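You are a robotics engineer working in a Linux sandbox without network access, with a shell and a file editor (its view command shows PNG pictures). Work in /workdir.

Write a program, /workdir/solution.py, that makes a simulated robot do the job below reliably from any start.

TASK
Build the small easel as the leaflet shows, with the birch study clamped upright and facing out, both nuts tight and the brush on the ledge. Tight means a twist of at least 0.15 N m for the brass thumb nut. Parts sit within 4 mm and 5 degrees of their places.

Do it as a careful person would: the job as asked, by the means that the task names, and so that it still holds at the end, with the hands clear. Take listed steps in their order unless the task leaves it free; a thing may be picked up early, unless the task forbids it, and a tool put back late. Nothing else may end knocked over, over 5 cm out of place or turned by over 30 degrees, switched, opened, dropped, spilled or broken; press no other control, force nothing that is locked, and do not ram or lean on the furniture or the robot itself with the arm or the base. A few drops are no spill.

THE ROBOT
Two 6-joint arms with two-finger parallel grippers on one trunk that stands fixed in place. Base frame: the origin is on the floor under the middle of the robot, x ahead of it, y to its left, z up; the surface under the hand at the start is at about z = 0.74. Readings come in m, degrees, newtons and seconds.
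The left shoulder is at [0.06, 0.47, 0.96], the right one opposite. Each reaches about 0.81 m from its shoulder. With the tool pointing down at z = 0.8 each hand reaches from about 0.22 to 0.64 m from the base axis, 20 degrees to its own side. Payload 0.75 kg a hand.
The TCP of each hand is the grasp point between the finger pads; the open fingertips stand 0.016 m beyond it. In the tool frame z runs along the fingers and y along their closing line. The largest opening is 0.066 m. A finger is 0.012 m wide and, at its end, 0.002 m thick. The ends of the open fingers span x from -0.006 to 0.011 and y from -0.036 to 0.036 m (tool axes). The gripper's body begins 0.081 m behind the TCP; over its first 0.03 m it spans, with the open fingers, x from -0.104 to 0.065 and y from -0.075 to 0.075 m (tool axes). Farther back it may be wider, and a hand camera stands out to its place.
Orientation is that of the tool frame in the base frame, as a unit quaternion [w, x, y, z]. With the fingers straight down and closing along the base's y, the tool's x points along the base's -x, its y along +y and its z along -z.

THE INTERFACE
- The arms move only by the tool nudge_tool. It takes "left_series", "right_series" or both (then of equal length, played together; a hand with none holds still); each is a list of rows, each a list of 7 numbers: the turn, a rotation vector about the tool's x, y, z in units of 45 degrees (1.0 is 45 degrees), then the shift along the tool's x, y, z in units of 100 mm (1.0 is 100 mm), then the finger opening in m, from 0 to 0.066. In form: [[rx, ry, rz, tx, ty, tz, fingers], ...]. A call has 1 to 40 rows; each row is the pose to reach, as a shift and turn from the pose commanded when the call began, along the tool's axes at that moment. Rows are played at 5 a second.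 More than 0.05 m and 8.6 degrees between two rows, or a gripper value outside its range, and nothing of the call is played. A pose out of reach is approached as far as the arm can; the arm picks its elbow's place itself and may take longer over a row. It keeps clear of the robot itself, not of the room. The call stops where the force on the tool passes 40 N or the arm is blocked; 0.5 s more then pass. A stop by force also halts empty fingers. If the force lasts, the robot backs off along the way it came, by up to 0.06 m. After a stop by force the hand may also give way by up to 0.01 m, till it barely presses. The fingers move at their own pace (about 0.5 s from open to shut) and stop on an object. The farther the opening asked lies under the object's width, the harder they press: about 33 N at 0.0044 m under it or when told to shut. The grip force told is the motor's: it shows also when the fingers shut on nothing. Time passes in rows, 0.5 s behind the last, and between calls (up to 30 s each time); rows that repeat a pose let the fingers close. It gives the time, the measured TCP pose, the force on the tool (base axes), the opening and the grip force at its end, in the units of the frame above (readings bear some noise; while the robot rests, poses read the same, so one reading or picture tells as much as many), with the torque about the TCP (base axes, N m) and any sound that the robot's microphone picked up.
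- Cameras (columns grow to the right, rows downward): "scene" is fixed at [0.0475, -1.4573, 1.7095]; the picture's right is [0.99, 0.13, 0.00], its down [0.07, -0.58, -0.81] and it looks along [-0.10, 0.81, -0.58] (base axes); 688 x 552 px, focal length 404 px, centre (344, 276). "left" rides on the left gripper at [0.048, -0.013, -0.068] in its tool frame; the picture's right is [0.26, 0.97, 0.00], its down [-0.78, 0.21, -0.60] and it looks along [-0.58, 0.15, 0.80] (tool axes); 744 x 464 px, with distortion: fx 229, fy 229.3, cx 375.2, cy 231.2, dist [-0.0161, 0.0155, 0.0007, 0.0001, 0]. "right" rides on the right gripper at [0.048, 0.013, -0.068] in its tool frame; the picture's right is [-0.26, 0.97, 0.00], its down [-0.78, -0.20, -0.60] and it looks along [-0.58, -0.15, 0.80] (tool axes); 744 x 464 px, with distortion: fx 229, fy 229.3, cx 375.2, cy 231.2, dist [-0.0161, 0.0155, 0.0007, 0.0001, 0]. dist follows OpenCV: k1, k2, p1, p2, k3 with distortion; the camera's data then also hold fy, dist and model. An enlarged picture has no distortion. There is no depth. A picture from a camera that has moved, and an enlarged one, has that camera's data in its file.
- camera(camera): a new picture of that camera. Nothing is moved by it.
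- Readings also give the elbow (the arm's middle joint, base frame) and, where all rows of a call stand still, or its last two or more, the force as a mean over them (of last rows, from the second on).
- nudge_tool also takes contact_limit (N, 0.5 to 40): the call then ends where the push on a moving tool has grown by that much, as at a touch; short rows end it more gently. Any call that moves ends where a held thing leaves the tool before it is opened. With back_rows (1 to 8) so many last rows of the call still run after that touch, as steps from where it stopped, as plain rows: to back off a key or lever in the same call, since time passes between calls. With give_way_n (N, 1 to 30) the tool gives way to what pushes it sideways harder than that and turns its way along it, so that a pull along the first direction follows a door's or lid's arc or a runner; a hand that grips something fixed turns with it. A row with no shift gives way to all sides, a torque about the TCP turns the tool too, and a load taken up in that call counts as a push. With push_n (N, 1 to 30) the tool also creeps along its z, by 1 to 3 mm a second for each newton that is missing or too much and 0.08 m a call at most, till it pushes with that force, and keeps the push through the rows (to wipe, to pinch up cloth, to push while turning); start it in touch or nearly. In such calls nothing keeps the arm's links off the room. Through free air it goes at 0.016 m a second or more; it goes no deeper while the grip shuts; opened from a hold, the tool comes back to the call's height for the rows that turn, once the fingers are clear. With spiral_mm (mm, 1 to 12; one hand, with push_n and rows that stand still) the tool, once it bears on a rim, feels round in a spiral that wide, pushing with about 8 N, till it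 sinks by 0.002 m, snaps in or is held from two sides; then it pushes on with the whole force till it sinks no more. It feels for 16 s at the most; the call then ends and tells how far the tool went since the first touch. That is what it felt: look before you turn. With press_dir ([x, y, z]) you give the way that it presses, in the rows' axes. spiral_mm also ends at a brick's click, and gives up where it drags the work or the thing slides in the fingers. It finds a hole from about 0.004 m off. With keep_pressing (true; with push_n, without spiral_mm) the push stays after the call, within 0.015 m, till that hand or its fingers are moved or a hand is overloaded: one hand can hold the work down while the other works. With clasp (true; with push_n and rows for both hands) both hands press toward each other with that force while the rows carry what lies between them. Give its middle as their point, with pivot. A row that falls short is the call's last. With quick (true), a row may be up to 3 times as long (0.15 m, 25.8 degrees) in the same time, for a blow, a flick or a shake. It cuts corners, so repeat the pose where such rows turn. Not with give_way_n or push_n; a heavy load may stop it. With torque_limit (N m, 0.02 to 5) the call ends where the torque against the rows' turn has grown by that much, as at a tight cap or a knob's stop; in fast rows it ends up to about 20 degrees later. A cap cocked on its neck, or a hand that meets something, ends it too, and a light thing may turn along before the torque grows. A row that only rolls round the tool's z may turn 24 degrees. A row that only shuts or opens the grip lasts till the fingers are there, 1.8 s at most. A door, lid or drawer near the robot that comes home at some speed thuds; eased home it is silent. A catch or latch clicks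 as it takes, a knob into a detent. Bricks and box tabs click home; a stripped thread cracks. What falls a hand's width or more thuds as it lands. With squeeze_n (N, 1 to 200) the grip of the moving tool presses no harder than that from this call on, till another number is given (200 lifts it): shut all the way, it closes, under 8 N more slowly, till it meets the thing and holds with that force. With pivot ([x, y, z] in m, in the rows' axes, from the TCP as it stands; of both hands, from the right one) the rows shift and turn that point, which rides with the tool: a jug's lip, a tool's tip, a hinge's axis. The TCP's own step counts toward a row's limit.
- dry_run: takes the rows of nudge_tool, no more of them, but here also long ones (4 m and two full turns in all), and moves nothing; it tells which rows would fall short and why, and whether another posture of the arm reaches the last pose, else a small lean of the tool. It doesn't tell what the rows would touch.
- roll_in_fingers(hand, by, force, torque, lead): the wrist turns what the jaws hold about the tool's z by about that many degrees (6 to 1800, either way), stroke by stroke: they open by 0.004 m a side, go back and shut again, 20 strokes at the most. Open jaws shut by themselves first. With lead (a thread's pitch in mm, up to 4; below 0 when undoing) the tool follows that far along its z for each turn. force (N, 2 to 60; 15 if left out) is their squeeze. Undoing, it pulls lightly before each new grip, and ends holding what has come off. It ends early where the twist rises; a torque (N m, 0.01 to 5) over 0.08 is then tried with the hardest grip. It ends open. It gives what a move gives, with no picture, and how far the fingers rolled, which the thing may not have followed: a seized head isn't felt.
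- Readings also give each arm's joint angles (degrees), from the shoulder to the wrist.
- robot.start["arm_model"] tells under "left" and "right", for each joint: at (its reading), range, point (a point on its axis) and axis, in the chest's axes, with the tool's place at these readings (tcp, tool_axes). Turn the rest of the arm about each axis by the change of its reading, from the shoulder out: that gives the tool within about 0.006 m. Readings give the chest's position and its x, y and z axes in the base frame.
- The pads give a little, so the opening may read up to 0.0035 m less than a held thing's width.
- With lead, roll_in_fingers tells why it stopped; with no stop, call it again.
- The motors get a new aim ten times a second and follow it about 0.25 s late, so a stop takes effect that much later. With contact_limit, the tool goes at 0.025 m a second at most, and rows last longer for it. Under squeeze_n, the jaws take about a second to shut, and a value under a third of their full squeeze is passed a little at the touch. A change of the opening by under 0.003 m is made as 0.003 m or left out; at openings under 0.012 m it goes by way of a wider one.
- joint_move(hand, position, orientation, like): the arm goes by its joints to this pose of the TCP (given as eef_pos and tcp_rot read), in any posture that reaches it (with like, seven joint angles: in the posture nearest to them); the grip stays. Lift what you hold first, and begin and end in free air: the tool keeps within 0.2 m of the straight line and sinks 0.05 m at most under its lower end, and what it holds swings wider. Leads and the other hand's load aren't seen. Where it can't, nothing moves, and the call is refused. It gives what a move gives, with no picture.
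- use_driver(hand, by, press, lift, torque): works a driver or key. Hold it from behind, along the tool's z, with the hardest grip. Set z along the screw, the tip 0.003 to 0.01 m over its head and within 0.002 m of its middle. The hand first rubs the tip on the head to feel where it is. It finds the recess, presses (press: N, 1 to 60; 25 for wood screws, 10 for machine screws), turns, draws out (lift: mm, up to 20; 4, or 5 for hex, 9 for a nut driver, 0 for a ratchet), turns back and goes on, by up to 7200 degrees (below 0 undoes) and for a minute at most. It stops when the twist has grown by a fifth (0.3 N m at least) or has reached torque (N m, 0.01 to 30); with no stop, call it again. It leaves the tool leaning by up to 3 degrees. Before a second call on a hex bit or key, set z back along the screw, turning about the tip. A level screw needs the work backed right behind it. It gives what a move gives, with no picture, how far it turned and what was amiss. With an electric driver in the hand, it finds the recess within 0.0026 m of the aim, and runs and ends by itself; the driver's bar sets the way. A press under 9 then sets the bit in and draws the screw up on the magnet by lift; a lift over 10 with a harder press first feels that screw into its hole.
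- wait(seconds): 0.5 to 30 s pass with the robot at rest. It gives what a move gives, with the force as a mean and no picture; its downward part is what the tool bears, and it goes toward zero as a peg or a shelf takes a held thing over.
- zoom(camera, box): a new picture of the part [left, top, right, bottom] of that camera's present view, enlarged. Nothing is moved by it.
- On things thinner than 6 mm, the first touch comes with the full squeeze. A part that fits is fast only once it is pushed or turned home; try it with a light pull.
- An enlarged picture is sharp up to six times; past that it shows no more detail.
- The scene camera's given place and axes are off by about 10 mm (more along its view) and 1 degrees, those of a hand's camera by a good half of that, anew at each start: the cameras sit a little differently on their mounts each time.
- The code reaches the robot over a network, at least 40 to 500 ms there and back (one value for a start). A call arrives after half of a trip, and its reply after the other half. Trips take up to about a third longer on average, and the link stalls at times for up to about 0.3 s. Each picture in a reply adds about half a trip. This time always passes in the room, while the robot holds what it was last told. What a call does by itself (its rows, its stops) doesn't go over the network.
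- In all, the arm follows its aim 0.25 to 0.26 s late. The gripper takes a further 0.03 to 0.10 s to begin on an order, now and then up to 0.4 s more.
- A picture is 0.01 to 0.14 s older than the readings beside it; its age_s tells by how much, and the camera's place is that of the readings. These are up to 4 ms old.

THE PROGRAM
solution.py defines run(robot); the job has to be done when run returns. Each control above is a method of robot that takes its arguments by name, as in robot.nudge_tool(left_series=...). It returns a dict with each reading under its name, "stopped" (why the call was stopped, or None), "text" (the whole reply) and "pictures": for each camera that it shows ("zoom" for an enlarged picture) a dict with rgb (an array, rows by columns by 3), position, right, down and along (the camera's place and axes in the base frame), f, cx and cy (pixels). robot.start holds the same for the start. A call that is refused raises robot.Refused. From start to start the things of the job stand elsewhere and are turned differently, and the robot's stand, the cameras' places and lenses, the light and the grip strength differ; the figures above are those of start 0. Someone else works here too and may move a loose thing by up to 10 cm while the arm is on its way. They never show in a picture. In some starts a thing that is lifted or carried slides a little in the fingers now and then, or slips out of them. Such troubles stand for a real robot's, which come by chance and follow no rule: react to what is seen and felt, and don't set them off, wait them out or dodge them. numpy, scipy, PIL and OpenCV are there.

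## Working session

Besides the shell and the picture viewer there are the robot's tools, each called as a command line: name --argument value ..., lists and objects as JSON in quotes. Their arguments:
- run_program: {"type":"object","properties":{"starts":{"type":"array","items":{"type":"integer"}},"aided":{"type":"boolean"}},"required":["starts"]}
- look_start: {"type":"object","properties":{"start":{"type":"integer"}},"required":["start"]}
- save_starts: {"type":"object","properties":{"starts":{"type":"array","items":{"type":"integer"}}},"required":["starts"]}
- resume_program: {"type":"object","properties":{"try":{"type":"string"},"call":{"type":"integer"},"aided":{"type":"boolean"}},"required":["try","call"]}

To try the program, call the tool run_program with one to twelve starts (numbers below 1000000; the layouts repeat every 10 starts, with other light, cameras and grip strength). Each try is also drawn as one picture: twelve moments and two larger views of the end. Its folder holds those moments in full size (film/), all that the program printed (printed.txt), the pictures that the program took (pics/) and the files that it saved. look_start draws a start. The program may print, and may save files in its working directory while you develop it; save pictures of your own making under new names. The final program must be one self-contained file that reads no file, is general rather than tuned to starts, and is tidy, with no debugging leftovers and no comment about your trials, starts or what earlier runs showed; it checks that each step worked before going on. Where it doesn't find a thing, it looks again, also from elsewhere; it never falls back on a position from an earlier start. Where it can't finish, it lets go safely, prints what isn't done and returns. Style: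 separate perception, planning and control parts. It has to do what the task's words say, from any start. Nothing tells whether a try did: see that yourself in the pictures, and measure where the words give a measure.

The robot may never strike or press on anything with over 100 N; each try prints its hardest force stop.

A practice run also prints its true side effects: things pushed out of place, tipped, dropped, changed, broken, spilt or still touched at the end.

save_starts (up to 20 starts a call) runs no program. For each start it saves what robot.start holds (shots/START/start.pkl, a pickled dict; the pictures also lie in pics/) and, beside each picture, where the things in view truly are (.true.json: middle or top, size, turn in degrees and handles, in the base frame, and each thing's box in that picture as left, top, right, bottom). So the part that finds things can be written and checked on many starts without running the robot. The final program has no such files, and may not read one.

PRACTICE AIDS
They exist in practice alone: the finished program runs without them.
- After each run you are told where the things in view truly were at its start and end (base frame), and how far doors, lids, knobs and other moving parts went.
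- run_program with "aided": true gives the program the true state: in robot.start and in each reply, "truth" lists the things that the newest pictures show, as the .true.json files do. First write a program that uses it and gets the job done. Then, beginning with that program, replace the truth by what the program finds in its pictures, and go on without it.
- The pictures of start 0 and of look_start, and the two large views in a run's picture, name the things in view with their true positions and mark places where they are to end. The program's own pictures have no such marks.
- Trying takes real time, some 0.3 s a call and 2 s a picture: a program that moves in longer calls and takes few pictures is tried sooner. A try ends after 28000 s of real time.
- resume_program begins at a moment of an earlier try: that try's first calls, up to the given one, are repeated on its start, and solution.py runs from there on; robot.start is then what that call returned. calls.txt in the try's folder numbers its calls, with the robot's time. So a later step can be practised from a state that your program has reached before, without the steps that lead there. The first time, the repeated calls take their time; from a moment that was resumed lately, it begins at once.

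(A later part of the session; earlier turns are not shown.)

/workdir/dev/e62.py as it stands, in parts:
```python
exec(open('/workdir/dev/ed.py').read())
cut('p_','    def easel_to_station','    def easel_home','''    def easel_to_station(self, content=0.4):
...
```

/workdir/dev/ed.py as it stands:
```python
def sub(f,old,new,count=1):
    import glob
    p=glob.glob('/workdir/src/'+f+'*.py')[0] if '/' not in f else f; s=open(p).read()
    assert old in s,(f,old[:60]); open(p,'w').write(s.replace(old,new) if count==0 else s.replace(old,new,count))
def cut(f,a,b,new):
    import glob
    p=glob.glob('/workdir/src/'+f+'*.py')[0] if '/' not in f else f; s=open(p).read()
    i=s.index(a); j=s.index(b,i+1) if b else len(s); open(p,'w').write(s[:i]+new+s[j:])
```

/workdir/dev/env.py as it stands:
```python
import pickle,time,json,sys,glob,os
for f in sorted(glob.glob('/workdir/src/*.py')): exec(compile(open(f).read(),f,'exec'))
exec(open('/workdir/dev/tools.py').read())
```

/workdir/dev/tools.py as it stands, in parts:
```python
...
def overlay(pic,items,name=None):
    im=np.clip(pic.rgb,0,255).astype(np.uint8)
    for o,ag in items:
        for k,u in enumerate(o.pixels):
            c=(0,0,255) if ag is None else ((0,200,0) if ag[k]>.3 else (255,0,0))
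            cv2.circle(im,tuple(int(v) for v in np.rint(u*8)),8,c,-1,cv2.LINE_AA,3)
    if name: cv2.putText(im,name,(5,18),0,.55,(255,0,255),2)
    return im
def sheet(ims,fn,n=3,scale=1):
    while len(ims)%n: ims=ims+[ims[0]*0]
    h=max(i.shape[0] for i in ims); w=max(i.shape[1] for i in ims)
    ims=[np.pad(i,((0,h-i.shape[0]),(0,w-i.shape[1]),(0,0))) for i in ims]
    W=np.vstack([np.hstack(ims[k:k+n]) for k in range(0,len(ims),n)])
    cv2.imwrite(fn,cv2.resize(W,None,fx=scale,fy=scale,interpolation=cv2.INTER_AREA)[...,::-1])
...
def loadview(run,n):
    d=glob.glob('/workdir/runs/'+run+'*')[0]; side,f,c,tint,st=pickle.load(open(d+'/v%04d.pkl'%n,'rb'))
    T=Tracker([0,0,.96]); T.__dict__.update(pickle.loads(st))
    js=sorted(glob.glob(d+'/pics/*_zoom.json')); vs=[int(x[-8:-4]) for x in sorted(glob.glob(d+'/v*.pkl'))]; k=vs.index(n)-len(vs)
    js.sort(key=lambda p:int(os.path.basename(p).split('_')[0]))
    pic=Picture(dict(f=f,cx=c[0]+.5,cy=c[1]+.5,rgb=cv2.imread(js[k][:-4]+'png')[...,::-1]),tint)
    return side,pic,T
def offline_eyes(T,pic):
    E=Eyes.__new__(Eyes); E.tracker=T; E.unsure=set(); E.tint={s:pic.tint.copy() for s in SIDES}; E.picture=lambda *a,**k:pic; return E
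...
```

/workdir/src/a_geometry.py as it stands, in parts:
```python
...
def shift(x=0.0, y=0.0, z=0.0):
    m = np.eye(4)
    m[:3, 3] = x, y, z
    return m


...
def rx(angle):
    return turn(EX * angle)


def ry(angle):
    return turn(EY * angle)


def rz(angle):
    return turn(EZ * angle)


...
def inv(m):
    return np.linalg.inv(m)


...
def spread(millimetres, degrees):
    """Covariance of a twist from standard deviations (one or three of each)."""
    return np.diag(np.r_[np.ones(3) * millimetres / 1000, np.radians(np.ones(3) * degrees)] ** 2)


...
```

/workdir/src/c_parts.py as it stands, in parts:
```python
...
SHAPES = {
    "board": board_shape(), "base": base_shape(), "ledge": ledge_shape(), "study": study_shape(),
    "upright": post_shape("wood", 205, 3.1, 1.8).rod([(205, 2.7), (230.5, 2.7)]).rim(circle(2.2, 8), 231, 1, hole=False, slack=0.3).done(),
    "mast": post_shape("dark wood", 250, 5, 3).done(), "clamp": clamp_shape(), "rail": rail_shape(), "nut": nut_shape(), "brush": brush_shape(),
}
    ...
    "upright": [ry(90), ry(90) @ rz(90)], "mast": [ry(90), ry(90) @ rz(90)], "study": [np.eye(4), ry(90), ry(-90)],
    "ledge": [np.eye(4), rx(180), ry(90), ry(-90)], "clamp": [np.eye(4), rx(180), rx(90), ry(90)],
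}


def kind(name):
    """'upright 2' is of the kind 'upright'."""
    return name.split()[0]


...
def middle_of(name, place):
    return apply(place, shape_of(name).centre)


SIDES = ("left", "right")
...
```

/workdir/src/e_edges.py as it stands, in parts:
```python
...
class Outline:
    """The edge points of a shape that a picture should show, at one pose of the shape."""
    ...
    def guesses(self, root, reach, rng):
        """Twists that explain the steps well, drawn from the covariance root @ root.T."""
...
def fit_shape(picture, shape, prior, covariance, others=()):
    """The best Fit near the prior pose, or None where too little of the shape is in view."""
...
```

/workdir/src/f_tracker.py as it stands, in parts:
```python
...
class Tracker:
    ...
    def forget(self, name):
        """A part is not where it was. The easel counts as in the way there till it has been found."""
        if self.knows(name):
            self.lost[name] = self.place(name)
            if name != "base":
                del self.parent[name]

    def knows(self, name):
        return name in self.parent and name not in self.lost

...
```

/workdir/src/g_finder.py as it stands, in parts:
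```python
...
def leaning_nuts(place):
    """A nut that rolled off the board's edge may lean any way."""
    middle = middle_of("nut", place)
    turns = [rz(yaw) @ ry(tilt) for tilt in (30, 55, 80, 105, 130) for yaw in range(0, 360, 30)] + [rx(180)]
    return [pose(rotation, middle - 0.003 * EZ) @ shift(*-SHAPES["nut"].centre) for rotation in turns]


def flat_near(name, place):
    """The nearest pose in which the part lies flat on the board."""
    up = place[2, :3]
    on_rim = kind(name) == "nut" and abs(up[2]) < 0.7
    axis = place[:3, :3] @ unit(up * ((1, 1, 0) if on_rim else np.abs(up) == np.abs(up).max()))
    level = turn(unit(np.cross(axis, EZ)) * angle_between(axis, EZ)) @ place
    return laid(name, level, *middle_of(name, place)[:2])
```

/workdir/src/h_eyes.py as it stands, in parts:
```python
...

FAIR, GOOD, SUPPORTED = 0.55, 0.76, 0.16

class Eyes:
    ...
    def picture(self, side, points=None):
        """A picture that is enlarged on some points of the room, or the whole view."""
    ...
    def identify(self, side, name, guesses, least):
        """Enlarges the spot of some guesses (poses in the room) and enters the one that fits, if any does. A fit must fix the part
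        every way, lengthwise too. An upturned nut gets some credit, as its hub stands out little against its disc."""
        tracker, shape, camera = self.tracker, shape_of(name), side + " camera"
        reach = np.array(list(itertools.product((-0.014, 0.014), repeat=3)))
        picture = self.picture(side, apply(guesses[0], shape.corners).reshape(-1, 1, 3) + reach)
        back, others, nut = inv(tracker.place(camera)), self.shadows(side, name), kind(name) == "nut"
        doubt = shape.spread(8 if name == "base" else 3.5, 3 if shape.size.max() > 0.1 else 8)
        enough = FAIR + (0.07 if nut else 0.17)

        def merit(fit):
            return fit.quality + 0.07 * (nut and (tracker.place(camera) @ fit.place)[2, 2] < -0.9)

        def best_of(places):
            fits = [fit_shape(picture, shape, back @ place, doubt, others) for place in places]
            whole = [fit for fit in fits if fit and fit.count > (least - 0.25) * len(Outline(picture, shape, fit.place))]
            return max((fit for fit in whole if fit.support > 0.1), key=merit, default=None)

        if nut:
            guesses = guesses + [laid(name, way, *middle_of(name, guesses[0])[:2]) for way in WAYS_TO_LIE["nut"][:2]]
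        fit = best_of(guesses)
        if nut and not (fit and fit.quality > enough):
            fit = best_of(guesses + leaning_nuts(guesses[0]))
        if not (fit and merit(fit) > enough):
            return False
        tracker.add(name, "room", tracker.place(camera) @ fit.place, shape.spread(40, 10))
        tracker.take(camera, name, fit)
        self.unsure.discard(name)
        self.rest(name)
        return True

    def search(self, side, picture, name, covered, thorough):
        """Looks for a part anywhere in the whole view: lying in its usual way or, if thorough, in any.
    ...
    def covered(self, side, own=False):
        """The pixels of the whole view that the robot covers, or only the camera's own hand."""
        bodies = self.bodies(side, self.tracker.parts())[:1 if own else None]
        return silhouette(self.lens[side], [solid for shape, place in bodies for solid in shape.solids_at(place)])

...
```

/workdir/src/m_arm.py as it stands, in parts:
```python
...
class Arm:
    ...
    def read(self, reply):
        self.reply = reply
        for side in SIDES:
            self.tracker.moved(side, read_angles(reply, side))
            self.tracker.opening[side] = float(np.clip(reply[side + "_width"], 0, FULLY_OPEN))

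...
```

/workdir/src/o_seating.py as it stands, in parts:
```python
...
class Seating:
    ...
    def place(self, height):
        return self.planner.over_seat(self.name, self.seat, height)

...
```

View /workdir/pics/m.png

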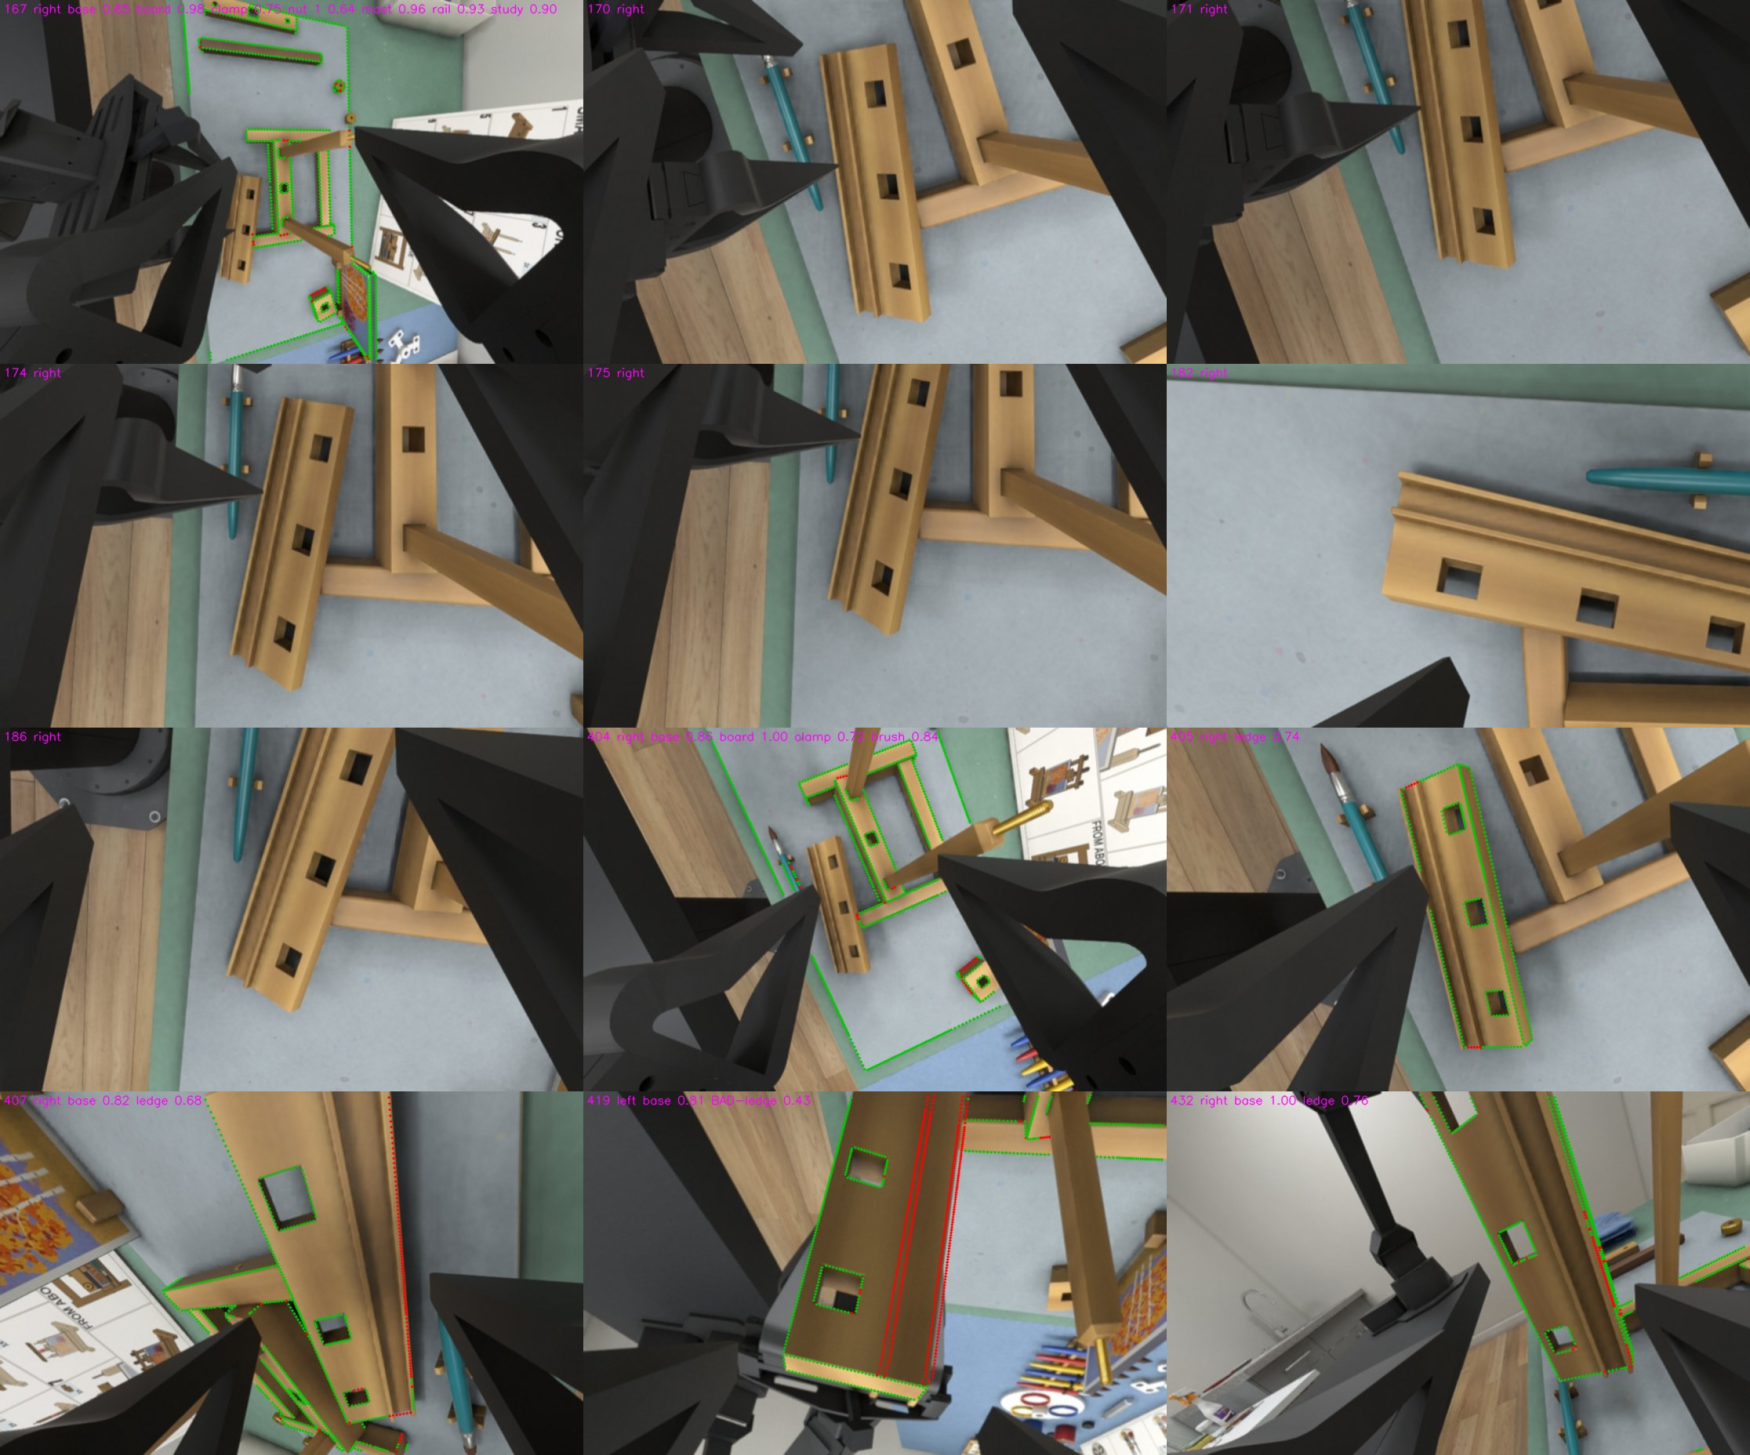

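```bash
cd /workdir && sed -n 95,223p src/e_edges.py; cat dev/tools.py | head -60; grep -n "lost" src/*.py
```

```text
        slope = np.c_[self.normal, -np.einsum("ij,ij->i", self.normal, self.points[:, :2] / depth)]
        slope = (slope * picture.f / depth) @ place[:3, :3]
        self.jacobian = np.c_[slope, np.cross(local[index], slope)]
        self.scale = picture.f / depth[:, 0]

    def __len__(self):
        return len(self.index)

    def search(self, reach, keep=4):
        """Finds the best steps in colour within reach pixels across each point."""
        picture, offsets = self.picture, np.arange(-reach - 4, reach + 5)
        line = self.pixels[:, None] + offsets[None, :, None] * self.normal[:, None]
        colours = sum(picture.sample(line + s * self.tangent[:, None]) for s in (-1.5, 0, 1.5)) / 3
        change = colours[:, 2:] - colours[:, :-2]
        grey = change.mean(axis=2)
        size = np.sqrt(grey ** 2 + 1.5 * ((change - grey[..., None]) ** 2).sum(axis=2))
        before, here, after = size[:, 2:-4], size[:, 3:-3], size[:, 4:-2]
        inner = (colours[:, 1:-7] + colours[:, 2:-6]) / 2
        outer = (colours[:, 6:-2] + colours[:, 7:-1]) / 2
        contrast = here / (colours[:, 4:-4].mean(axis=2) + 30)
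        score = ramp(contrast, 0.02, 0.09) * (0.75 + 0.25 * ramp(contrast, 0.09, 0.3))
        score *= (here >= before) & (here > after) & picture.contains(line[:, 4:-4], 2)
        material = self.shape.material
        inside, outside = picture.looks_like(material, inner), picture.looks_like(material, outer)
        if material == "finger":
            score *= inside * ramp(outer.mean(axis=2) / (inner.mean(axis=2) + 3), 1.15, 1.6)
        elif material != "any":
            beyond = 0.1 if material == "board" else 0.55
            score *= inside * np.where(self.against_air[:, None], 1 - (1 - beyond) * outside, 0.4 + 0.6 * outside)
        if material not in ("finger", "any", "teal"):
            score *= 1 - 0.7 * picture.looks_like("robot", outer)
        fine = 0.5 * (before - after) / np.minimum(before - 2 * here + after, -1e-6)
        best = np.argsort(-score, axis=1)[:, :keep]
        self.offset = np.take_along_axis(offsets[4:-4] + np.clip(fine, -0.5, 0.5), best, axis=1)
        self.score = np.take_along_axis(score, best, axis=1)
        return self

    def match(self, twist, tolerance):
        """For each point the nearest step's offset, and how well it agrees."""
        miss = self.offset - (self.jacobian @ twist)[:, None]
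        width = np.hypot(tolerance, self.scale * self.shape.slack[self.index])[:, None]
        agree = self.score * np.exp(-0.5 * (miss / width) ** 2)
        best = agree.argmax(axis=1)[:, None]
        return np.take_along_axis(self.offset, best, axis=1)[:, 0], np.take_along_axis(agree, best, axis=1)[:, 0]

    def weights(self, agree):
        """Inverse variances; the points of one edge share its error."""
        count = np.bincount(self.edge, agree)[self.edge]
        shared = 0.25 ** 2 + (self.scale * self.shape.slack[self.index]) ** 2
        return agree / (0.5 ** 2 + count * shared)

    def guesses(self, root, reach, rng):
        """Twists that explain the steps well, drawn from the covariance root @ root.T."""
        basis, grid = self.jacobian @ root, np.arange(-reach, reach + 1)
        rows = np.arange(len(self))[:: max(1, len(self) // 160)]
        basis, miss = basis[rows], self.offset[rows, :, None] - grid
        width = max(1.5, reach / 8)
        trials = rng.normal(size=(2500, 6)) * 1.2
        trials[0] = 0
        curvature = basis.T @ basis / len(rows)
        while True:
            table = (self.score[rows, :, None] * np.exp(-0.5 * (miss / width) ** 2)).max(axis=1)
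            table[:, [0, -1]] = 0
            at = np.clip(np.rint(trials @ basis.T), -reach, reach).astype(int) + reach
            value = table[np.arange(len(rows)), at].mean(axis=1) - 0.004 * (trials ** 2).sum(axis=1)
            order = np.argsort(-value)[:300]
            moves, leaders = trials[order] @ basis.T, []
            free = np.ones(len(order), bool)
            while free.any() and len(leaders) < 12:
                first = np.flatnonzero(free)[0]
                leaders.append(trials[order[first]])
                free &= np.sqrt(((moves - moves[first]) ** 2).mean(axis=1)) > 1.5 * width
            if width <= 1.5:
                return [root @ leader for leader in leaders[:3]]
            step = np.linalg.cholesky(np.linalg.inv(np.eye(6) * 2 + curvature * 4 / width ** 2))
            noise = rng.normal(size=(len(leaders), 150, 6)) @ step.T
            noise[:, 0] = 0
            trials = (np.array(leaders)[:, None] + noise).reshape(-1, 6)
            width = max(1.5, width * 0.65)


class Fit:
    """A shape's pose in a camera's axes, as the edges and a prior guess give it. quality is the share of the edges
    that were found, and support that share for the way of moving that they confirm least."""

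    def __init__(self, picture, shape, prior, covariance, others, start, tolerances):
        self.place, self.quality, self.support, self.count, self.value = start, 0.0, 0.0, 0, -1.0
        stiffness = np.linalg.inv(covariance)
        for tolerance in tolerances:
            self.outline = outline = Outline(picture, shape, self.place, others)
            self.count = len(outline)
            if self.count < 6:
                return
            outline.search(int(3 + 2 * tolerance))
            back, twist = to_twist(inv(self.place) @ prior), np.zeros(6)
            for _ in range(4):
                offset, agree = outline.match(twist, tolerance)
                weighted = outline.jacobian.T * outline.weights(agree)
                self.information, pull = weighted @ outline.jacobian, weighted @ offset
                twist = np.linalg.solve(self.information + stiffness, pull + stiffness @ back)
            self.place = self.place @ from_twist(twist)
            self.pull = pull - self.information @ twist
        self.agree = np.minimum(1.25 * outline.match(twist, 1.0)[1], 1)
        self.quality = float(np.average(self.agree, weights=np.bincount(outline.edge)[outline.edge] ** -0.4))
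        self.value = self.quality - 0.003 * float((twist - back) @ stiffness @ (twist - back))
        weighted, floor = outline.jacobian.T * outline.weights(np.ones(self.count)), np.linalg.inv(shape.spread(1.5, 2))
        borne = (weighted * self.agree) @ outline.jacobian
        self.support = float(np.linalg.eigvals(np.linalg.solve(weighted @ outline.jacobian + floor, borne + floor)).real.min())


def fit_shape(picture, shape, prior, covariance, others=()):
    """The best Fit near the prior pose, or None where too little of the shape is in view."""
    outline = Outline(picture, shape, prior, others)
    if len(outline) < 8:
        return None
    covariance = covariance + spread(0.02, 0.005)
    root = np.linalg.cholesky(covariance)
    doubt = float(np.percentile(np.linalg.norm(outline.jacobian @ root, axis=1), 80))
    if doubt < 1.2:
        fits = [Fit(picture, shape, prior, covariance, others, prior, (1.8, 0.9))]
    else:
        reach = int(min(3 * doubt + 4, 70))
        twists = outline.search(reach, keep=6).guesses(root, reach, np.random.default_rng(0))
        steps = (4.0, 2.5, 1.5, 0.9) if doubt > 5 else (2.5, 1.5, 0.9)
        fits = [Fit(picture, shape, prior, covariance, others, prior @ from_twist(t), steps) for t in twists]
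    best = max(fits, key=lambda fit: fit.value * min(1.0, fit.count / (0.7 * len(outline))))
    return best if best.count >= 6 else None


np.set_printoptions(precision=2,suppress=True,linewidth=170)
U=np.array([1e3,1e3,1e3,57.3,57.3,57.3])
def overlay(pic,items,name=None):
    im=np.clip(pic.rgb,0,255).astype(np.uint8)
    for o,ag in items:
        for k,u in enumerate(o.pixels):
            c=(0,0,255) if ag is None else ((0,200,0) if ag[k]>.3 else (255,0,0))
            cv2.circle(im,tuple(int(v) for v in np.rint(u*8)),8,c,-1,cv2.LINE_AA,3)
    if name: cv2.putText(im,name,(5,18),0,.55,(255,0,255),2)
    return im
def sheet(ims,fn,n=3,scale=1):
    while len(ims)%n: ims=ims+[ims[0]*0]
    h=max(i.shape[0] for i in ims); w=max(i.shape[1] for i in ims)
    ims=[np.pad(i,((0,h-i.shape[0]),(0,w-i.shape[1]),(0,0))) for i in ims]
    W=np.vstack([np.hstack(ims[k:k+n]) for k in range(0,len(ims),n)])
    cv2.imwrite(fn,cv2.resize(W,None,fx=scale,fy=scale,interpolation=cv2.INTER_AREA)[...,::-1])
def campose(p):
    u,_,v=np.linalg.svd(np.c_[p['right'],p['down'],p['along']]); return pose(u@v,p['position'])
def drawblocks(im,pic,poses,halves,col=(255,255,0)):
    S=np.array(list(itertools.product((-1,1),repeat=3)))
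    for M,h in zip(poses,halves):
        P=apply(M,S*h); u=pic.project(P)
        for a in range(8):
            for b in (1,2,4):
                if a<a^b and P[a,2]>.01 and P[a^b,2]>.01: cv2.line(im,tuple(int(v) for v in u[a]),tuple(int(v) for v in u[a^b]),col,1,cv2.LINE_AA)
def logpics(run,tag): return [e for e in pickle.load(open(f'/workdir/runs/{run}/log.pkl','rb')) if e[0]=='pic' and e[2] in tag]
def loadview(run,n):
    d=glob.glob('/workdir/runs/'+run+'*')[0]; side,f,c,tint,st=pickle.load(open(d+'/v%04d.pkl'%n,'rb'))
    T=Tracker([0,0,.96]); T.__dict__.update(pickle.loads(st))
    js=sorted(glob.glob(d+'/pics/*_zoom.json')); vs=[int(x[-8:-4]) for x in sorted(glob.glob(d+'/v*.pkl'))]; k=vs.index(n)-len(vs)
    js.sort(key=lambda p:int(os.path.basename(p).split('_')[0]))
    pic=Picture(dict(f=f,cx=c[0]+.5,cy=c[1]+.5,rgb=cv2.imread(js[k][:-4]+'png')[...,::-1]),tint)
    return side,pic,T
def offline_eyes(T,pic):
    E=Eyes.__new__(Eyes); E.tracker=T; E.unsure=set(); E.tint={s:pic.tint.copy() for s in SIDES}; E.picture=lambda *a,**k:pic; return E
def loadck(run,n):
    d=pickle.load(open(glob.glob('/workdir/runs/'+run+'*')[0]+'/ck%04d.pkl'%n,'rb')); T=Tracker([0,0,.96]); T.__dict__.update(d['T']); return T
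src/f_tracker.py:15:        self.parent, self.local, self.slot, self.lever, self.lost = {}, {}, {}, {}, {}
src/f_tracker.py:36:        self.lost.pop(name, None)
src/f_tracker.py:41:            self.lost[name] = self.place(name)
src/f_tracker.py:46:        return name in self.parent and name not in self.lost
src/h_eyes.py:210:        if name in tracker.lost:
src/h_eyes.py:211:            guesses = guesses[:8] + [tracker.lost[name]] + guesses[8:]
src/h_eyes.py:213:        for _ in range(4 if thorough else 3 if name in tracker.lost else 2):
```

```bash
cd /workdir && cat src/f_tracker.py | sed -n 1,138p; cat src/j_grasps.py | sed -n 1,138p
```

```text
# ============================================================================
# PERCEPTION 2: keeping track of the parts and of the arms' own errors
# ============================================================================

JOINT_ERROR = np.array([0.8, 0.8, 0.8, 2.0, 1.5, 2.0])
WOBBLE = spread(0.35, 0.08)
FIT_FLOOR = spread(0.12, 0.07)


class Tracker:
    """A Kalman filter over a tree of poses. Each arm is a chain of root, joints, tool (named by its side)
    and camera. A part hangs on the room, on the base or on the tool that holds it."""

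    def __init__(self, chest):
        self.parent, self.local, self.slot, self.lever, self.lost = {}, {}, {}, {}, {}
        self.covariance = np.zeros((0, 0))
        self.readings = {side: np.zeros(6) for side in SIDES}
        self.offsets = {side: np.zeros(6) for side in SIDES}
        self.opening = {side: FULLY_OPEN for side in SIDES}
        self.add("trunk", "room", shift(*chest), spread((0.1, 0.1, 8), 0.05))
        for side in SIDES:
            self.add(side + " root", "trunk", SHOULDERS[side], spread(3, 0.25))
            self.add(side + " joints", side + " root", np.eye(4), np.diag(np.radians(JOINT_ERROR) ** 2))
            self.add(side, side + " joints", np.eye(4), WOBBLE)
            self.add(side + " camera", side, MOUNTS[side], spread((3.5, 3.5, 6), 0.6))

    def add(self, name, parent, local, covariance):
        """Enters a pose, and forgets what was known of it."""
        if name not in self.slot:
            self.slot[name] = slice(len(self.covariance), len(self.covariance) + 6)
            self.covariance = np.pad(self.covariance, (0, 6))
        slot = self.slot[name]
        self.covariance[slot], self.covariance[:, slot] = 0, 0
        self.covariance[slot, slot] = covariance
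        self.parent[name], self.local[name] = parent, local
        self.lost.pop(name, None)

    def forget(self, name):
        """A part is not where it was. The easel counts as in the way there till it has been found."""
        if self.knows(name):
            self.lost[name] = self.place(name)
            if name != "base":
                del self.parent[name]

    def knows(self, name):
        return name in self.parent and name not in self.lost

    def parts(self):
        return [name for name in self.parent if kind(name) in SHAPES]

    def children(self, parent):
        return [name for name in self.parts() if self.parent[name] == parent]

    def held(self, side):
        return next(iter(self.children(side)), None)

    def place(self, name):
        return np.eye(4) if name == "room" else self.place(self.parent[name]) @ self.local[name]

    def angles(self, side):
        """The true joint angles."""
        return self.readings[side] + self.offsets[side]

    def linkage(self, side):
        return Linkage(self.place(side + " root"))

    def slope(self, name):
        """The twist of a pose for each error in the filter."""
        if name == "room":
            return np.zeros((6, len(self.covariance)))
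        slope = adjoint(inv(self.local[name])) @ self.slope(self.parent[name])
        slope[:, self.slot[name]] += self.lever.get(name, np.eye(6))
        return slope

    def between(self, frame, name):
        """The pose of name in the axes of frame, and its slope."""
        relative = inv(self.place(frame)) @ self.place(name)
        return relative, self.slope(name) - adjoint(inv(relative)) @ self.slope(frame)

    def belief(self, frame, name):
        """The pose of name in the axes of frame, and its covariance."""
        relative, slope = self.between(frame, name)
        return relative, slope @ self.covariance @ slope.T

    def attach(self, name, parent):
        self.local[name], slope = self.between(parent, name)
        change = np.eye(len(self.covariance))
        change[self.slot[name]] = slope
        self.parent[name], self.covariance = parent, change @ self.covariance @ change.T

    def loosen(self, name, covariance):
        self.covariance[self.slot[name], self.slot[name]] += covariance

    def moved(self, side, readings):
        """Takes new joint readings. The tool's small unexplained error fades as the arm moves on."""
        keep, slot = np.exp(-np.sqrt(np.abs(readings - self.readings[side]).max() / 25)), self.slot[side]
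        self.covariance[slot] *= keep
        self.covariance[:, slot] *= keep
        self.loosen(side, (1 - keep ** 2) * WOBBLE)
        self.local[side], self.readings[side] = blend(np.eye(4), self.local[side], keep), readings
        self.bend(side)

    def bend(self, side):
        self.local[side + " joints"], self.lever[side + " joints"] = ARM.tool(self.angles(side)), ARM.jacobian(self.angles(side))

    def step(self, change):
        for name in self.parent:
            if name in self.lever:
                self.offsets[kind(name)] += np.degrees(change[self.slot[name]])
                self.bend(kind(name))
            else:
                self.local[name] = self.local[name] @ from_twist(change[self.slot[name]])

    def correct(self, frame, name, place, information, pull=np.zeros(6)):
        """Takes a measurement of name in the axes of frame. Its cost for a twist t
        from place is t @ information @ t / 2 - pull @ t."""
        total = np.zeros(len(self.covariance))
        for _ in range(3):
            relative, slope = self.between(frame, name)
            miss = to_twist(inv(place) @ relative) - slope @ total
            gain = self.covariance @ slope.T @ np.linalg.inv(np.eye(6) + information @ slope @ self.covariance @ slope.T)
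            change = gain @ (pull - information @ miss) - total
            self.step(change)
            total += change
        self.covariance = self.covariance - gain @ information @ slope @ self.covariance
        self.covariance = (self.covariance + self.covariance.T) / 2

    def take(self, frame, name, fit):
        """Takes a Fit, trusting it no further than FIT_FLOOR."""
        soften = np.linalg.inv(np.eye(6) + fit.information @ FIT_FLOOR)
        self.correct(frame, name, fit.place, soften @ fit.information, soften @ fit.pull)

    def assume(self, frame, name, place, covariance, axes=np.eye(4)):
        """Takes it that name lies at place, within a covariance given in axes (a pose in those of name)."""
        back = adjoint(inv(axes))
        self.correct(frame, name, place, back.T @ np.linalg.inv(covariance) @ back)


# ============================================================================
# PLANNING 2: where each part goes, and the ways to hold it
# ============================================================================

# seats: poses in the sockets' axes. gates: the heights over its seat at which the part meets a hole or a post.
# tips: where along its y it does so. leeway: how far off they may be. drop: the height at which it is let go.
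# top: the height at which it is brought in. alike: moves from the seat that will do as well. mass: in kilograms.
Fitting = collections.namedtuple("Fitting", "seats gates tips leeway drop top alike mass")
HALF_TURNS, BOTH_POSTS = [np.eye(4), rz(180)], (POST_GAP, -POST_GAP)
ALONG_GROOVE = [shift(y=y) for y in (0, -0.04, -0.05, -0.06, -0.07)]
FITTINGS_OF = {
    "upright": Fitting([shift(0, y, -SOCKET_DEPTH) for y in BOTH_POSTS], [SOCKET_DEPTH], [0], 0.002, 0, 0.055, HALF_TURNS, 0.04),
    "ledge": Fitting([np.eye(4)], [0.201, 0.175], BOTH_POSTS, 0.0028, 0, 0.226, [np.eye(4)], 0.11),
    "mast": Fitting([shift(z=-SOCKET_DEPTH)], [SOCKET_DEPTH + 0.0135], [0], 0.0028, 0, 0.0685, HALF_TURNS, 0.05),
    "study": Fitting([shift(-0.0148, 0, 0.0135)], [0.007], (0.06, -0.02), 0.0016, 0, 0.032, ALONG_GROOVE, 0.16),
    "clamp": Fitting([shift(z=0.1385)], [0.0815], [0], 0.0028, 0, 0.1065, HALF_TURNS, 0.035),
    "rail": Fitting([shift(z=0.175)], [0.045, 0.026], BOTH_POSTS, 0.0018, 0, 0.07, HALF_TURNS, 0.045),
    "nut": Fitting([shift(0, y, 0.189) for y in BOTH_POSTS], [0.005], [0], 0.0014, 0.007, 0.03, [rz(a) for a in range(0, 360, 15)], 0.05),
    "brush": Fitting([shift(-0.0305, 0, 0.0189)], [0.008], BOTH_POSTS, 0.002, 0.016, 0.049, [ry(a) for a in range(0, 360, 10)], 0.01),
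}
STAND_OFF, LIFT = 0.05, 0.055
NUT_PINCH = PINCH * [0.5, 1, 1]


def opening_for(width):
    return np.minimum(width + np.where(width < 0.011, 0.008, 0.013), FULLY_OPEN)


class Grasps:
    """Poses of the tool in a part's axes, the part's width between the fingers, and a cost for each."""

    def __init__(self, poses, widths, costs):
        self.poses, self.widths, self.costs = np.array(poses), np.array(widths), np.array(costs)
        self.openings = opening_for(self.widths)

    def __len__(self):
        return len(self.poses)

    def __getitem__(self, index):
        index = np.atleast_1d(index)
        return Grasps(self.poses[index], self.widths[index], self.costs[index])

    def best(self, costs, count):
        """The cheapest, at these further costs."""
        total = self.costs + costs
        order = np.argsort(total, kind="stable")[:min(count, np.isfinite(total).sum())]
        return Grasps(self.poses[order], self.widths[order], total[order])

    def varied(self, count):
        """The indices of the first few that differ clearly from one another."""
        points, free, chosen = apply_each(self.poses, PINCH), np.ones(len(self), bool), []
        while free.any() and len(chosen) < count:
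            chosen.append(free.argmax())
            alike = np.einsum("nij,ij->nj", self.poses[:, :3, 1:3], self.poses[chosen[-1], :3, 1:3]).min(axis=1) > 0.8
            free &= ~alike | (np.linalg.norm(points - points[chosen[-1]], axis=1) > 0.015)
        return chosen

    def twists(self, part, places):
        """For each grasp and place, the torque in N m with which the part's weight tries to swing it between the fingers."""
        levers = np.cross(self.poses[:, :3, 1], SHAPES[part].centre - apply_each(self.poses, PINCH))
        return np.abs(levers @ places[:, 2, :3].T) * 9.8 * FITTINGS_OF[part].mass


def pinches(closing, width, points, step=15, cost=0.0, skews=(0,), pinch=PINCH):
    """Grasps from all round a closing line, either way up. Width and points are in millimetres."""
    across = unit(np.cross(closing, EX if abs(closing[2]) > 0.9 else EZ))
    first = pose(np.c_[across, closing, np.cross(across, closing)], (0, 0, 0))
    return [(shift(*np.array(point) / 1000) @ first @ ry(angle) @ rx(slant) @ flip @ shift(*-pinch), width / 1000, cost + (slant / 9) ** 2)
            for point in points for angle in np.arange(0, 360, step) for slant in skews for flip in HALF_TURNS]


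def grasp_table(part):
    if part in ("upright", "mast"):
        points = [(0, 0, z) for z in range(45, 200 if part == "upright" else 240, 20)]
        return pinches(EX, 16, points) + pinches(EY, 18, points)
    if part == "ledge":
        return (pinches(EX, 58, [(-13.85, y, 7.5) for y in (0, 35, -35, 70, -70, 90, -90, 96, -96)], 7.5)
                + pinches(EZ, 20.5, [(-30, 0, 10.25)], cost=1) + pinches(EZ, 13.5, [(6, 35, 6.75), (6, -35, 6.75)], cost=1))
    if part == "study":
        return pinches(EX, 12, [(0, y, z) for y in (0, -15, -30, -45) for z in (70, 95, 112)], 10, skews=(0, 5, -5, 10, -10))
    if part == "clamp":
        shallow = [grasp for side in (1, -1) for grasp in pinches(EX, 56, [(0, 12 * side, 9)], 7.5, cost=0.6) if side * grasp[0][1, 2] < -0.98]
        return pinches(EY, 50, [(0, 0, 9)], 7.5) + pinches(EX, 56, [(0, 0, 9)], 7.5, cost=0.3) + shallow
    if part == "rail":
        return (pinches(EX, 30, [(0, y, 7.5) for y in (0, 25, -25, 50, -50, 78, -78)], 10)
                + pinches(EZ, 14, [(0, 35, 7), (0, -35, 7)], cost=1))
    if part == "nut":
        return [grasp for a in range(0, 180, 10) for deeper, cost in ((0.0027, 0), (0.0003, 0.25))
                for grasp in pinches(rz(a)[:3, 0], 1000 * NUT_WIDTH, [(0, 0, 10.7)], 7.5, cost, pinch=NUT_PINCH - deeper * EZ)]
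    return [grasp for a in range(0, 180, 30) for grasp in pinches(ry(a)[:3, 0], 10.6, [(0, 0, 0)], pinch=PINCH - 0.0015 * EZ)]


def drag_table(part):
    """The study is dragged by an upright edge, by its very rim if a post leaves no more room; the base by a foot."""
    if part == "study":
        return [grasp for z in (35, 50, 65, 90) for y, cost in ((83.5, 0), (86, 2.5))
                for grasp in pinches(EX, 12, [(0, -y, z), (0, y, z)], 10, cost + abs(z - 55) / 100)]
    return [(tool, width, 8 * abs(x) / 1000 + tool[2, 2] ** 2)
            for x in range(-84, 50, 12) for tool, width, _ in pinches(EY, 24, [(x, -107, 13), (x, 107, 13)], 10)]


@functools.lru_cache(maxsize=None)
def grasps_of(part, dragged=False):
    """The grasps in which the open hand clears the part. For lifting, those near its middle are the cheapest."""
    grasps, itself = Grasps(*zip(*(drag_table if dragged else grasp_table)(part))), Obstacles([(SHAPES[part], np.eye(4))])
    gaps = [itself.hand_gaps(side, grasps.poses @ shift(z=-back), grasps.openings, 0.003) for side, back in zip(SIDES, (0, 0.025))]
    twists = 0 if dragged else np.linalg.norm(grasps.twists(part, np.array([np.eye(4), rx(90), ry(90)])), axis=1)
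    return grasps.best(np.where(np.min(gaps, axis=0) > 0.001, twists / 0.1, np.inf), len(grasps))


def hold_of(name, tool):
    """The tool's pose in a part's axes once the part hangs in the fingers, which turn the study flat between them."""
    about, askew = shift(*apply(tool, PINCH)), np.degrees(np.cross(tool[:3, 1], EX * np.sign(tool[0, 1])))
    return about @ turn(askew) @ inv(about) @ tool if name == "study" else tool


def awkwardness(name, grasps):
    """A cost for seating a part in each of some grasps. A nut must be held from above, so that the tool's roll turns it.
    A hand that holds the rail from below comes close to the study's corner; so does a level one on the clamp, above all in a deep grasp."""
    tilts = np.degrees(np.arccos(np.clip(-grasps.poses[:, 2, 2], -1, 1)))
    if kind(name) == "nut":
        return np.where((tilts < 12) & (np.linalg.norm(grasps.poses[:, :2, 3], axis=1) < 0.005), (tilts / 5) ** 2, np.inf)
    if name == "clamp":
        depths = (apply_each(grasps.poses, PINCH) * grasps.poses[:, :3, 2])[:, :2].sum(axis=1)
        return ramp(tilts, 72, 88) * (2.2 + 4 * ramp(depths, -0.008, -0.002))
    return 2.5 * ramp(tilts, 95, 115) * (name == "rail")


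def lines_of(places, grasps, lift):
    """For each place and grasp the tool's poses: from the top of the lift down to the grasp, and back from it."""
    tools = places[None, :, None] @ grasps.poses[:, None, None]
    count = 1 + int(np.ceil(np.linalg.norm(lift) / 0.025))
    back = np.clip(np.linalg.norm(lift) or STAND_OFF, STAND_OFF / 2, STAND_OFF)
    raised = np.array([shift(*lift * share) for share in np.linspace(1, 0, count)]) @ tools
    backed = tools @ np.array([shift(z=-back * share) for share in (0.5, 1)])
    return np.concatenate([raised, backed], axis=2)
```

```bash
cd /workdir && cp -r src backup/src_19 && cat > /tmp/e1.py <<'E'
exec(open('dev/ed.py').read())
sub('c_','''    "ledge": [np.eye(4), rx(180), ry(90), ry(-90)], "clamp": [np.eye(4), rx(180), rx(90), ry(90)],
}
''','''    "ledge": [np.eye(4), rx(180), ry(90), ry(-90)], "clamp": [np.eye(4), rx(180), rx(90), ry(90)],
}
LOOK_ALIKES = {"upright": [rz(90)], "mast": [rz(90)], "ledge": [shift(z=0.0135) @ rx(180)], "clamp": [rz(90), shift(z=0.0186) @ rx(180)]}
''')
sub('g_','''def flat_near(name, place):''','''def propped(name, place, camera):
    """A part that fell may lie on something: its poses, flat and raised, that would show at the same spot of a picture."""
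    ray = camera[:3, 3] - middle_of(name, place)
    return [shift(*ray * rise / max(ray[2], 0.1)) @ place for rise in (0, 0.014, 0.028)]


def flat_near(name, place):''')
sub('h_','''        every way, lengthwise too. An upturned nut gets some credit, as its hub stands out little against its disc."""''',
'''        every way, lengthwise too. An upturned nut gets some credit, as its hub stands out little against its disc.
        A part that has been lost may lie propped up, and is checked against the poses that look like its own."""''')
sub('h_','''        def best_of(places):
            fits = [fit_shape(picture, shape, back @ place, doubt, others) for place in places]
            whole = [fit for fit in fits if fit and fit.count > (least - 0.25) * len(Outline(picture, shape, fit.place))]
            return max((fit for fit in whole if fit.support > 0.1), key=merit, default=None)
''','''        def best_of(places, leeway=1, rival=None):
            fits = [fit_shape(picture, shape, back @ place, leeway ** 2 * doubt, others) for place in places] + [rival]
            whole = [fit for fit in fits if fit and fit.count > (least - 0.25) * len(Outline(picture, shape, fit.place))]
            return max((fit for fit in whole if fit.support > 0.1), key=merit, default=None)
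''')
sub('h_','''            fit = best_of(guesses + leaning_nuts(guesses[0]))
''','''            fit = best_of(guesses + leaning_nuts(guesses[0]))
        if name in tracker.lost and name != "base" and not (fit and merit(fit) > SURE):
            fit = best_of([place for guess in guesses[:4] for place in propped(name, guess, inv(back))], 2, fit)
        if name in tracker.lost and fit:
            fit = best_of([inv(back) @ fit.place @ twin for twin in LOOK_ALIKES.get(kind(name), ())], 2, fit)
''')
sub('h_','FAIR, GOOD, SUPPORTED = 0.55, 0.76, 0.16','FAIR, GOOD, SURE, SUPPORTED = 0.55, 0.76, 0.9, 0.16')
E
python /tmp/e1.py && cat > /tmp/t1.py <<'E'
exec(open('/workdir/dev/env.py').read())
def trial(run,whole,zoom,name,thorough=False):
    side,W,T=loadview(run,whole); _,Z,T2=loadview(run,zoom)
    T=T2; E=offline_eyes(T,Z); E.lens={s:W for s in SIDES}
    if T.knows(name): T.forget(name)
    cov=E.covered(side)[:W.size[1],:W.size[0]]
    got=[]
    orig=E.identify
    def ident(side,name,guesses,least):
        if got: return False
        t=time.time(); r=orig(side,name,guesses,least); got.append((r,len(guesses),time.time()-t)); return r
    E.identify=ident
    E.search(side,W,name,cov,thorough)
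    s=f'{run} {zoom} {name} {got}'
    if T.knows(name):
        P=T.place(name); f=E.fit(side,Z,name,spread(0.1,0.1)); s+=f' mid {1000*middle_of(name,P)} up {P[2,:3]} q {f.quality:.2f} s {f.support:.2f}'
        print(s); return overlay(Z,[(f.outline,f.agree)],str(zoom))
    print(s); return overlay(Z,[],str(zoom))
if __name__=='__main__':
    ims=[trial('048_start180',114,115,'upright 2')]+[trial('048_start184',a,b,'ledge',b>400) for a,b in ((169,170),(173,174),(180,181),(184,185),(404,405))]
    sheet(ims,'/workdir/pics/m.png',3,.75)
E
python /tmp/t1.py
```

```text
048_start180 115 upright 2 [(True, 3, 1.003049612045288)] mid [386.75  20.18 766.59] up [-0.04  1.   -0.09] q 0.87 s 0.05
048_start184 170 ledge [(True, 3, 1.6328048706054688)] mid [393.62 -95.83 771.82] up [ 0.53 -0.01 -0.85] q 0.79 s 0.58
048_start184 174 ledge [(False, 3, 1.414313554763794)]
048_start184 181 ledge [(True, 3, 1.8535780906677246)] mid [391.41 -95.78 772.21] up [ 0.42 -0.01 -0.91] q 0.74 s 0.48
048_start184 185 ledge [(True, 3, 1.4019293785095215)] mid [393.76 -96.27 770.49] up [ 0.55 -0.   -0.84] q 0.84 s 0.69
048_start184 405 ledge [(True, 8, 2.367321491241455)] mid [391.63 -96.53 776.59] up [0.57 0.   0.82] q 0.91 s 0.82
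```

```bash
cd /workdir && cat > /tmp/t2.py <<'E'
exec(open('/tmp/t1.py').read().split("if __name__")[0])
_f=fit_shape
def fit_shape(pic,shape,prior,cov,others=()):
    f=_f(pic,shape,prior,cov,others)
    if f and shape is SHAPES['ledge']:
        P=CAM@f.place; print('   ',(CAM@prior)[2,:3],'->',1000*middle_of('ledge',P),P[2,:3],f'q {f.quality:.2f} s {f.support:.2f} n {f.count}/{len(Outline(pic,shape,f.place))}')
    return f
ims=[]
for a,b in ((169,170),(173,174),(184,185)):
    side,Z,T=loadview('048_start184',b); CAM=T.place(side+' camera')
    ims.append(trial('048_start184',a,b,'ledge'))
sheet(ims,'/workdir/pics/m.png',3,.75)
E
python /tmp/t2.py
```

```text
    [0. 0. 1.] -> [391.21 -95.66 770.25] [0.12 0.03 0.99] q 0.59 s 0.25 n 508/452
    [ 0. -0.  1.] -> [390.43 -95.03 767.51] [-0.03  0.08  1.  ] q 0.27 s 0.07 n 515/516
    [0.47 0.23 0.85] -> [ 409.89 -104.36 1063.04] [0.47 0.35 0.81] q 0.09 s 0.02 n 374/385
    [0. 0. 1.] -> [391.26 -95.59 770.54] [0.13 0.04 0.99] q 0.56 s 0.22 n 441/452
    [0. 0. 1.] -> [391.23 -95.58 770.76] [0.12 0.04 0.99] q 0.60 s 0.27 n 505/452
    [0. 0. 1.] -> [391.27 -95.51 771.55] [0.13 0.04 0.99] q 0.56 s 0.21 n 441/452
    [ 0. -0.  1.] -> [389.77 -95.36 776.82] [-0.38 -0.01  0.92] q 0.41 s 0.24 n 596/610
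    [ 0. -0.  1.] -> [389.81 -95.33 777.59] [-0.39 -0.02  0.92] q 0.41 s 0.23 n 602/616
    [ 0. -0.  1.] -> [391.43 -95.76 783.11] [-0.14 -0.05  0.99] q 0.31 s 0.09 n 515/621
    [0.47 0.23 0.85] -> [ 405.58 -104.22 1062.19] [0.45 0.38 0.8 ] q 0.08 s 0.02 n 363/378
    [0.47 0.23 0.85] -> [ 405.83  -97.27 1079.09] [0.56 0.22 0.8 ] q 0.13 s 0.02 n 295/321
    [0.47 0.23 0.85] -> [ 404.03  -82.98 1081.82] [0.37 0.12 0.92] q 0.16 s 0.03 n 296/313
    [ 0.12 -0.04 -0.99] -> [393.58 -95.84 771.77] [ 0.53 -0.01 -0.85] q 0.80 s 0.59 n 324/324
    [ 0.53 -0.01 -0.85] -> [393.61 -95.88 771.68] [ 0.53 -0.01 -0.85] q 0.79 s 0.58 n 322/324
048_start184 170 ledge [(True, 3, 1.5707142353057861)] mid [393.62 -95.83 771.82] up [ 0.53 -0.01 -0.85] q 0.79 s 0.58
    [-0. -0.  1.] -> [390.35 -93.57 770.17] [-0.15  0.11  0.98] q 0.29 s 0.09 n 703/714
    [0. 0. 1.] -> [391.27 -95.06 770.78] [0.14 0.03 0.99] q 0.56 s 0.21 n 442/451
    [0.47 0.23 0.85] -> [ 410.   -105.57 1060.4 ] [0.51 0.23 0.83] q 0.11 s 0.03 n 179/178
    [-0. -0.  1.] -> [385.09 -96.87 758.47] [-0.07  0.01  1.  ] q 0.36 s 0.03 n 505/514
    [-0. -0.  1.] -> [389.42 -95.43 775.31] [-0.37 -0.    0.93] q 0.38 s 0.17 n 724/658
    [-0. -0.  1.] -> [389.56 -95.46 778.14] [-0.4  -0.03  0.92] q 0.39 s 0.18 n 690/645
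    [0. 0. 1.] -> [391.85 -95.8  777.65] [ 0.23 -0.01  0.97] q 0.52 s 0.18 n 453/541
    [0. 0. 1.] -> [391.28 -95.1  770.94] [0.14 0.03 0.99] q 0.60 s 0.24 n 507/451
    [0. 0. 1.] -> [391.42 -94.97 771.69] [0.16 0.03 0.99] q 0.55 s 0.17 n 442/518
    [0.47 0.23 0.85] -> [ 409.84 -106.67 1064.93] [0.55 0.17 0.82] q 0.11 s 0.04 n 189/188
    [0.47 0.23 0.85] -> [ 400.2   -86.92 1073.26] [0.67 0.23 0.7 ] q 0.23 s 0.02 n 143/144
    [0.47 0.23 0.85] -> [ 402.27  -78.2  1076.23] [0.62 0.15 0.77] q 0.14 s 0.00 n 126/127
    [ 0.14 -0.03 -0.99] -> [395.14 -94.8  760.07] [ 0.59 -0.06 -0.81] q 0.59 s 0.11 n 269/318
048_start184 174 ledge [(False, 3, 1.4591248035430908)]
    [0. 0. 1.] -> [393.64 -95.74 770.66] [0.15 0.02 0.99] q 0.46 s 0.14 n 585/612
    [ 0. -0.  1.] -> [389.04 -96.01 775.6 ] [-0.   -0.03  1.  ] q 0.34 s 0.09 n 614/629
    [0.47 0.23 0.85] -> [ 413.37 -104.02 1059.83] [0.47 0.23 0.85] q 0.06 s 0.02 n 30/30
    [0. 0. 1.] -> [395.74 -96.68 779.23] [ 0.6 -0.   0.8] q 0.48 s 0.34 n 666/708
    [0. 0. 1.] -> [393.76 -95.71 771.13] [0.18 0.03 0.98] q 0.48 s 0.16 n 577/611
    [0. 0. 1.] -> [393.64 -96.4  780.98] [ 0.3  -0.02  0.95] q 0.44 s 0.20 n 630/653
    [ 0. -0.  1.] -> [388.98 -95.56 774.82] [ 0.03 -0.11  0.99] q 0.32 s 0.09 n 598/623
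    [ 0. -0.  1.] -> [390.3  -92.81 768.77] [-0.18  0.13  0.98] q 0.30 s 0.05 n 647/651
    [ 0. -0.  1.] -> [388.44 -97.12 787.46] [-0.28 -0.1   0.95] q 0.29 s 0.11 n 713/752
    [0.47 0.23 0.85] -> [ 413.61 -104.03 1059.98] [0.47 0.23 0.85] q 0.06 s 0.02 n 30/30
    [0.47 0.23 0.85] -> [ 404.12  -93.4  1064.07] [0.47 0.24 0.85] q 0.12 s 0.06 n 27/25
    [0.47 0.23 0.85] -> [ 392.58  -82.78 1068.64] [0.46 0.22 0.86] q 0.34 s 0.33 n 23/23
    [ 0.18 -0.03 -0.98] -> [393.73 -96.27 770.45] [ 0.54 -0.   -0.84] q 0.84 s 0.69 n 389/414
    [ 0.55 -0.   -0.84] -> [393.76 -96.27 770.49] [ 0.55 -0.   -0.84] q 0.84 s 0.69 n 389/412
048_start184 185 ledge [(True, 3, 1.4436869621276855)] mid [393.76 -96.27 770.49] up [ 0.55 -0.   -0.84] q 0.84 s 0.69
```

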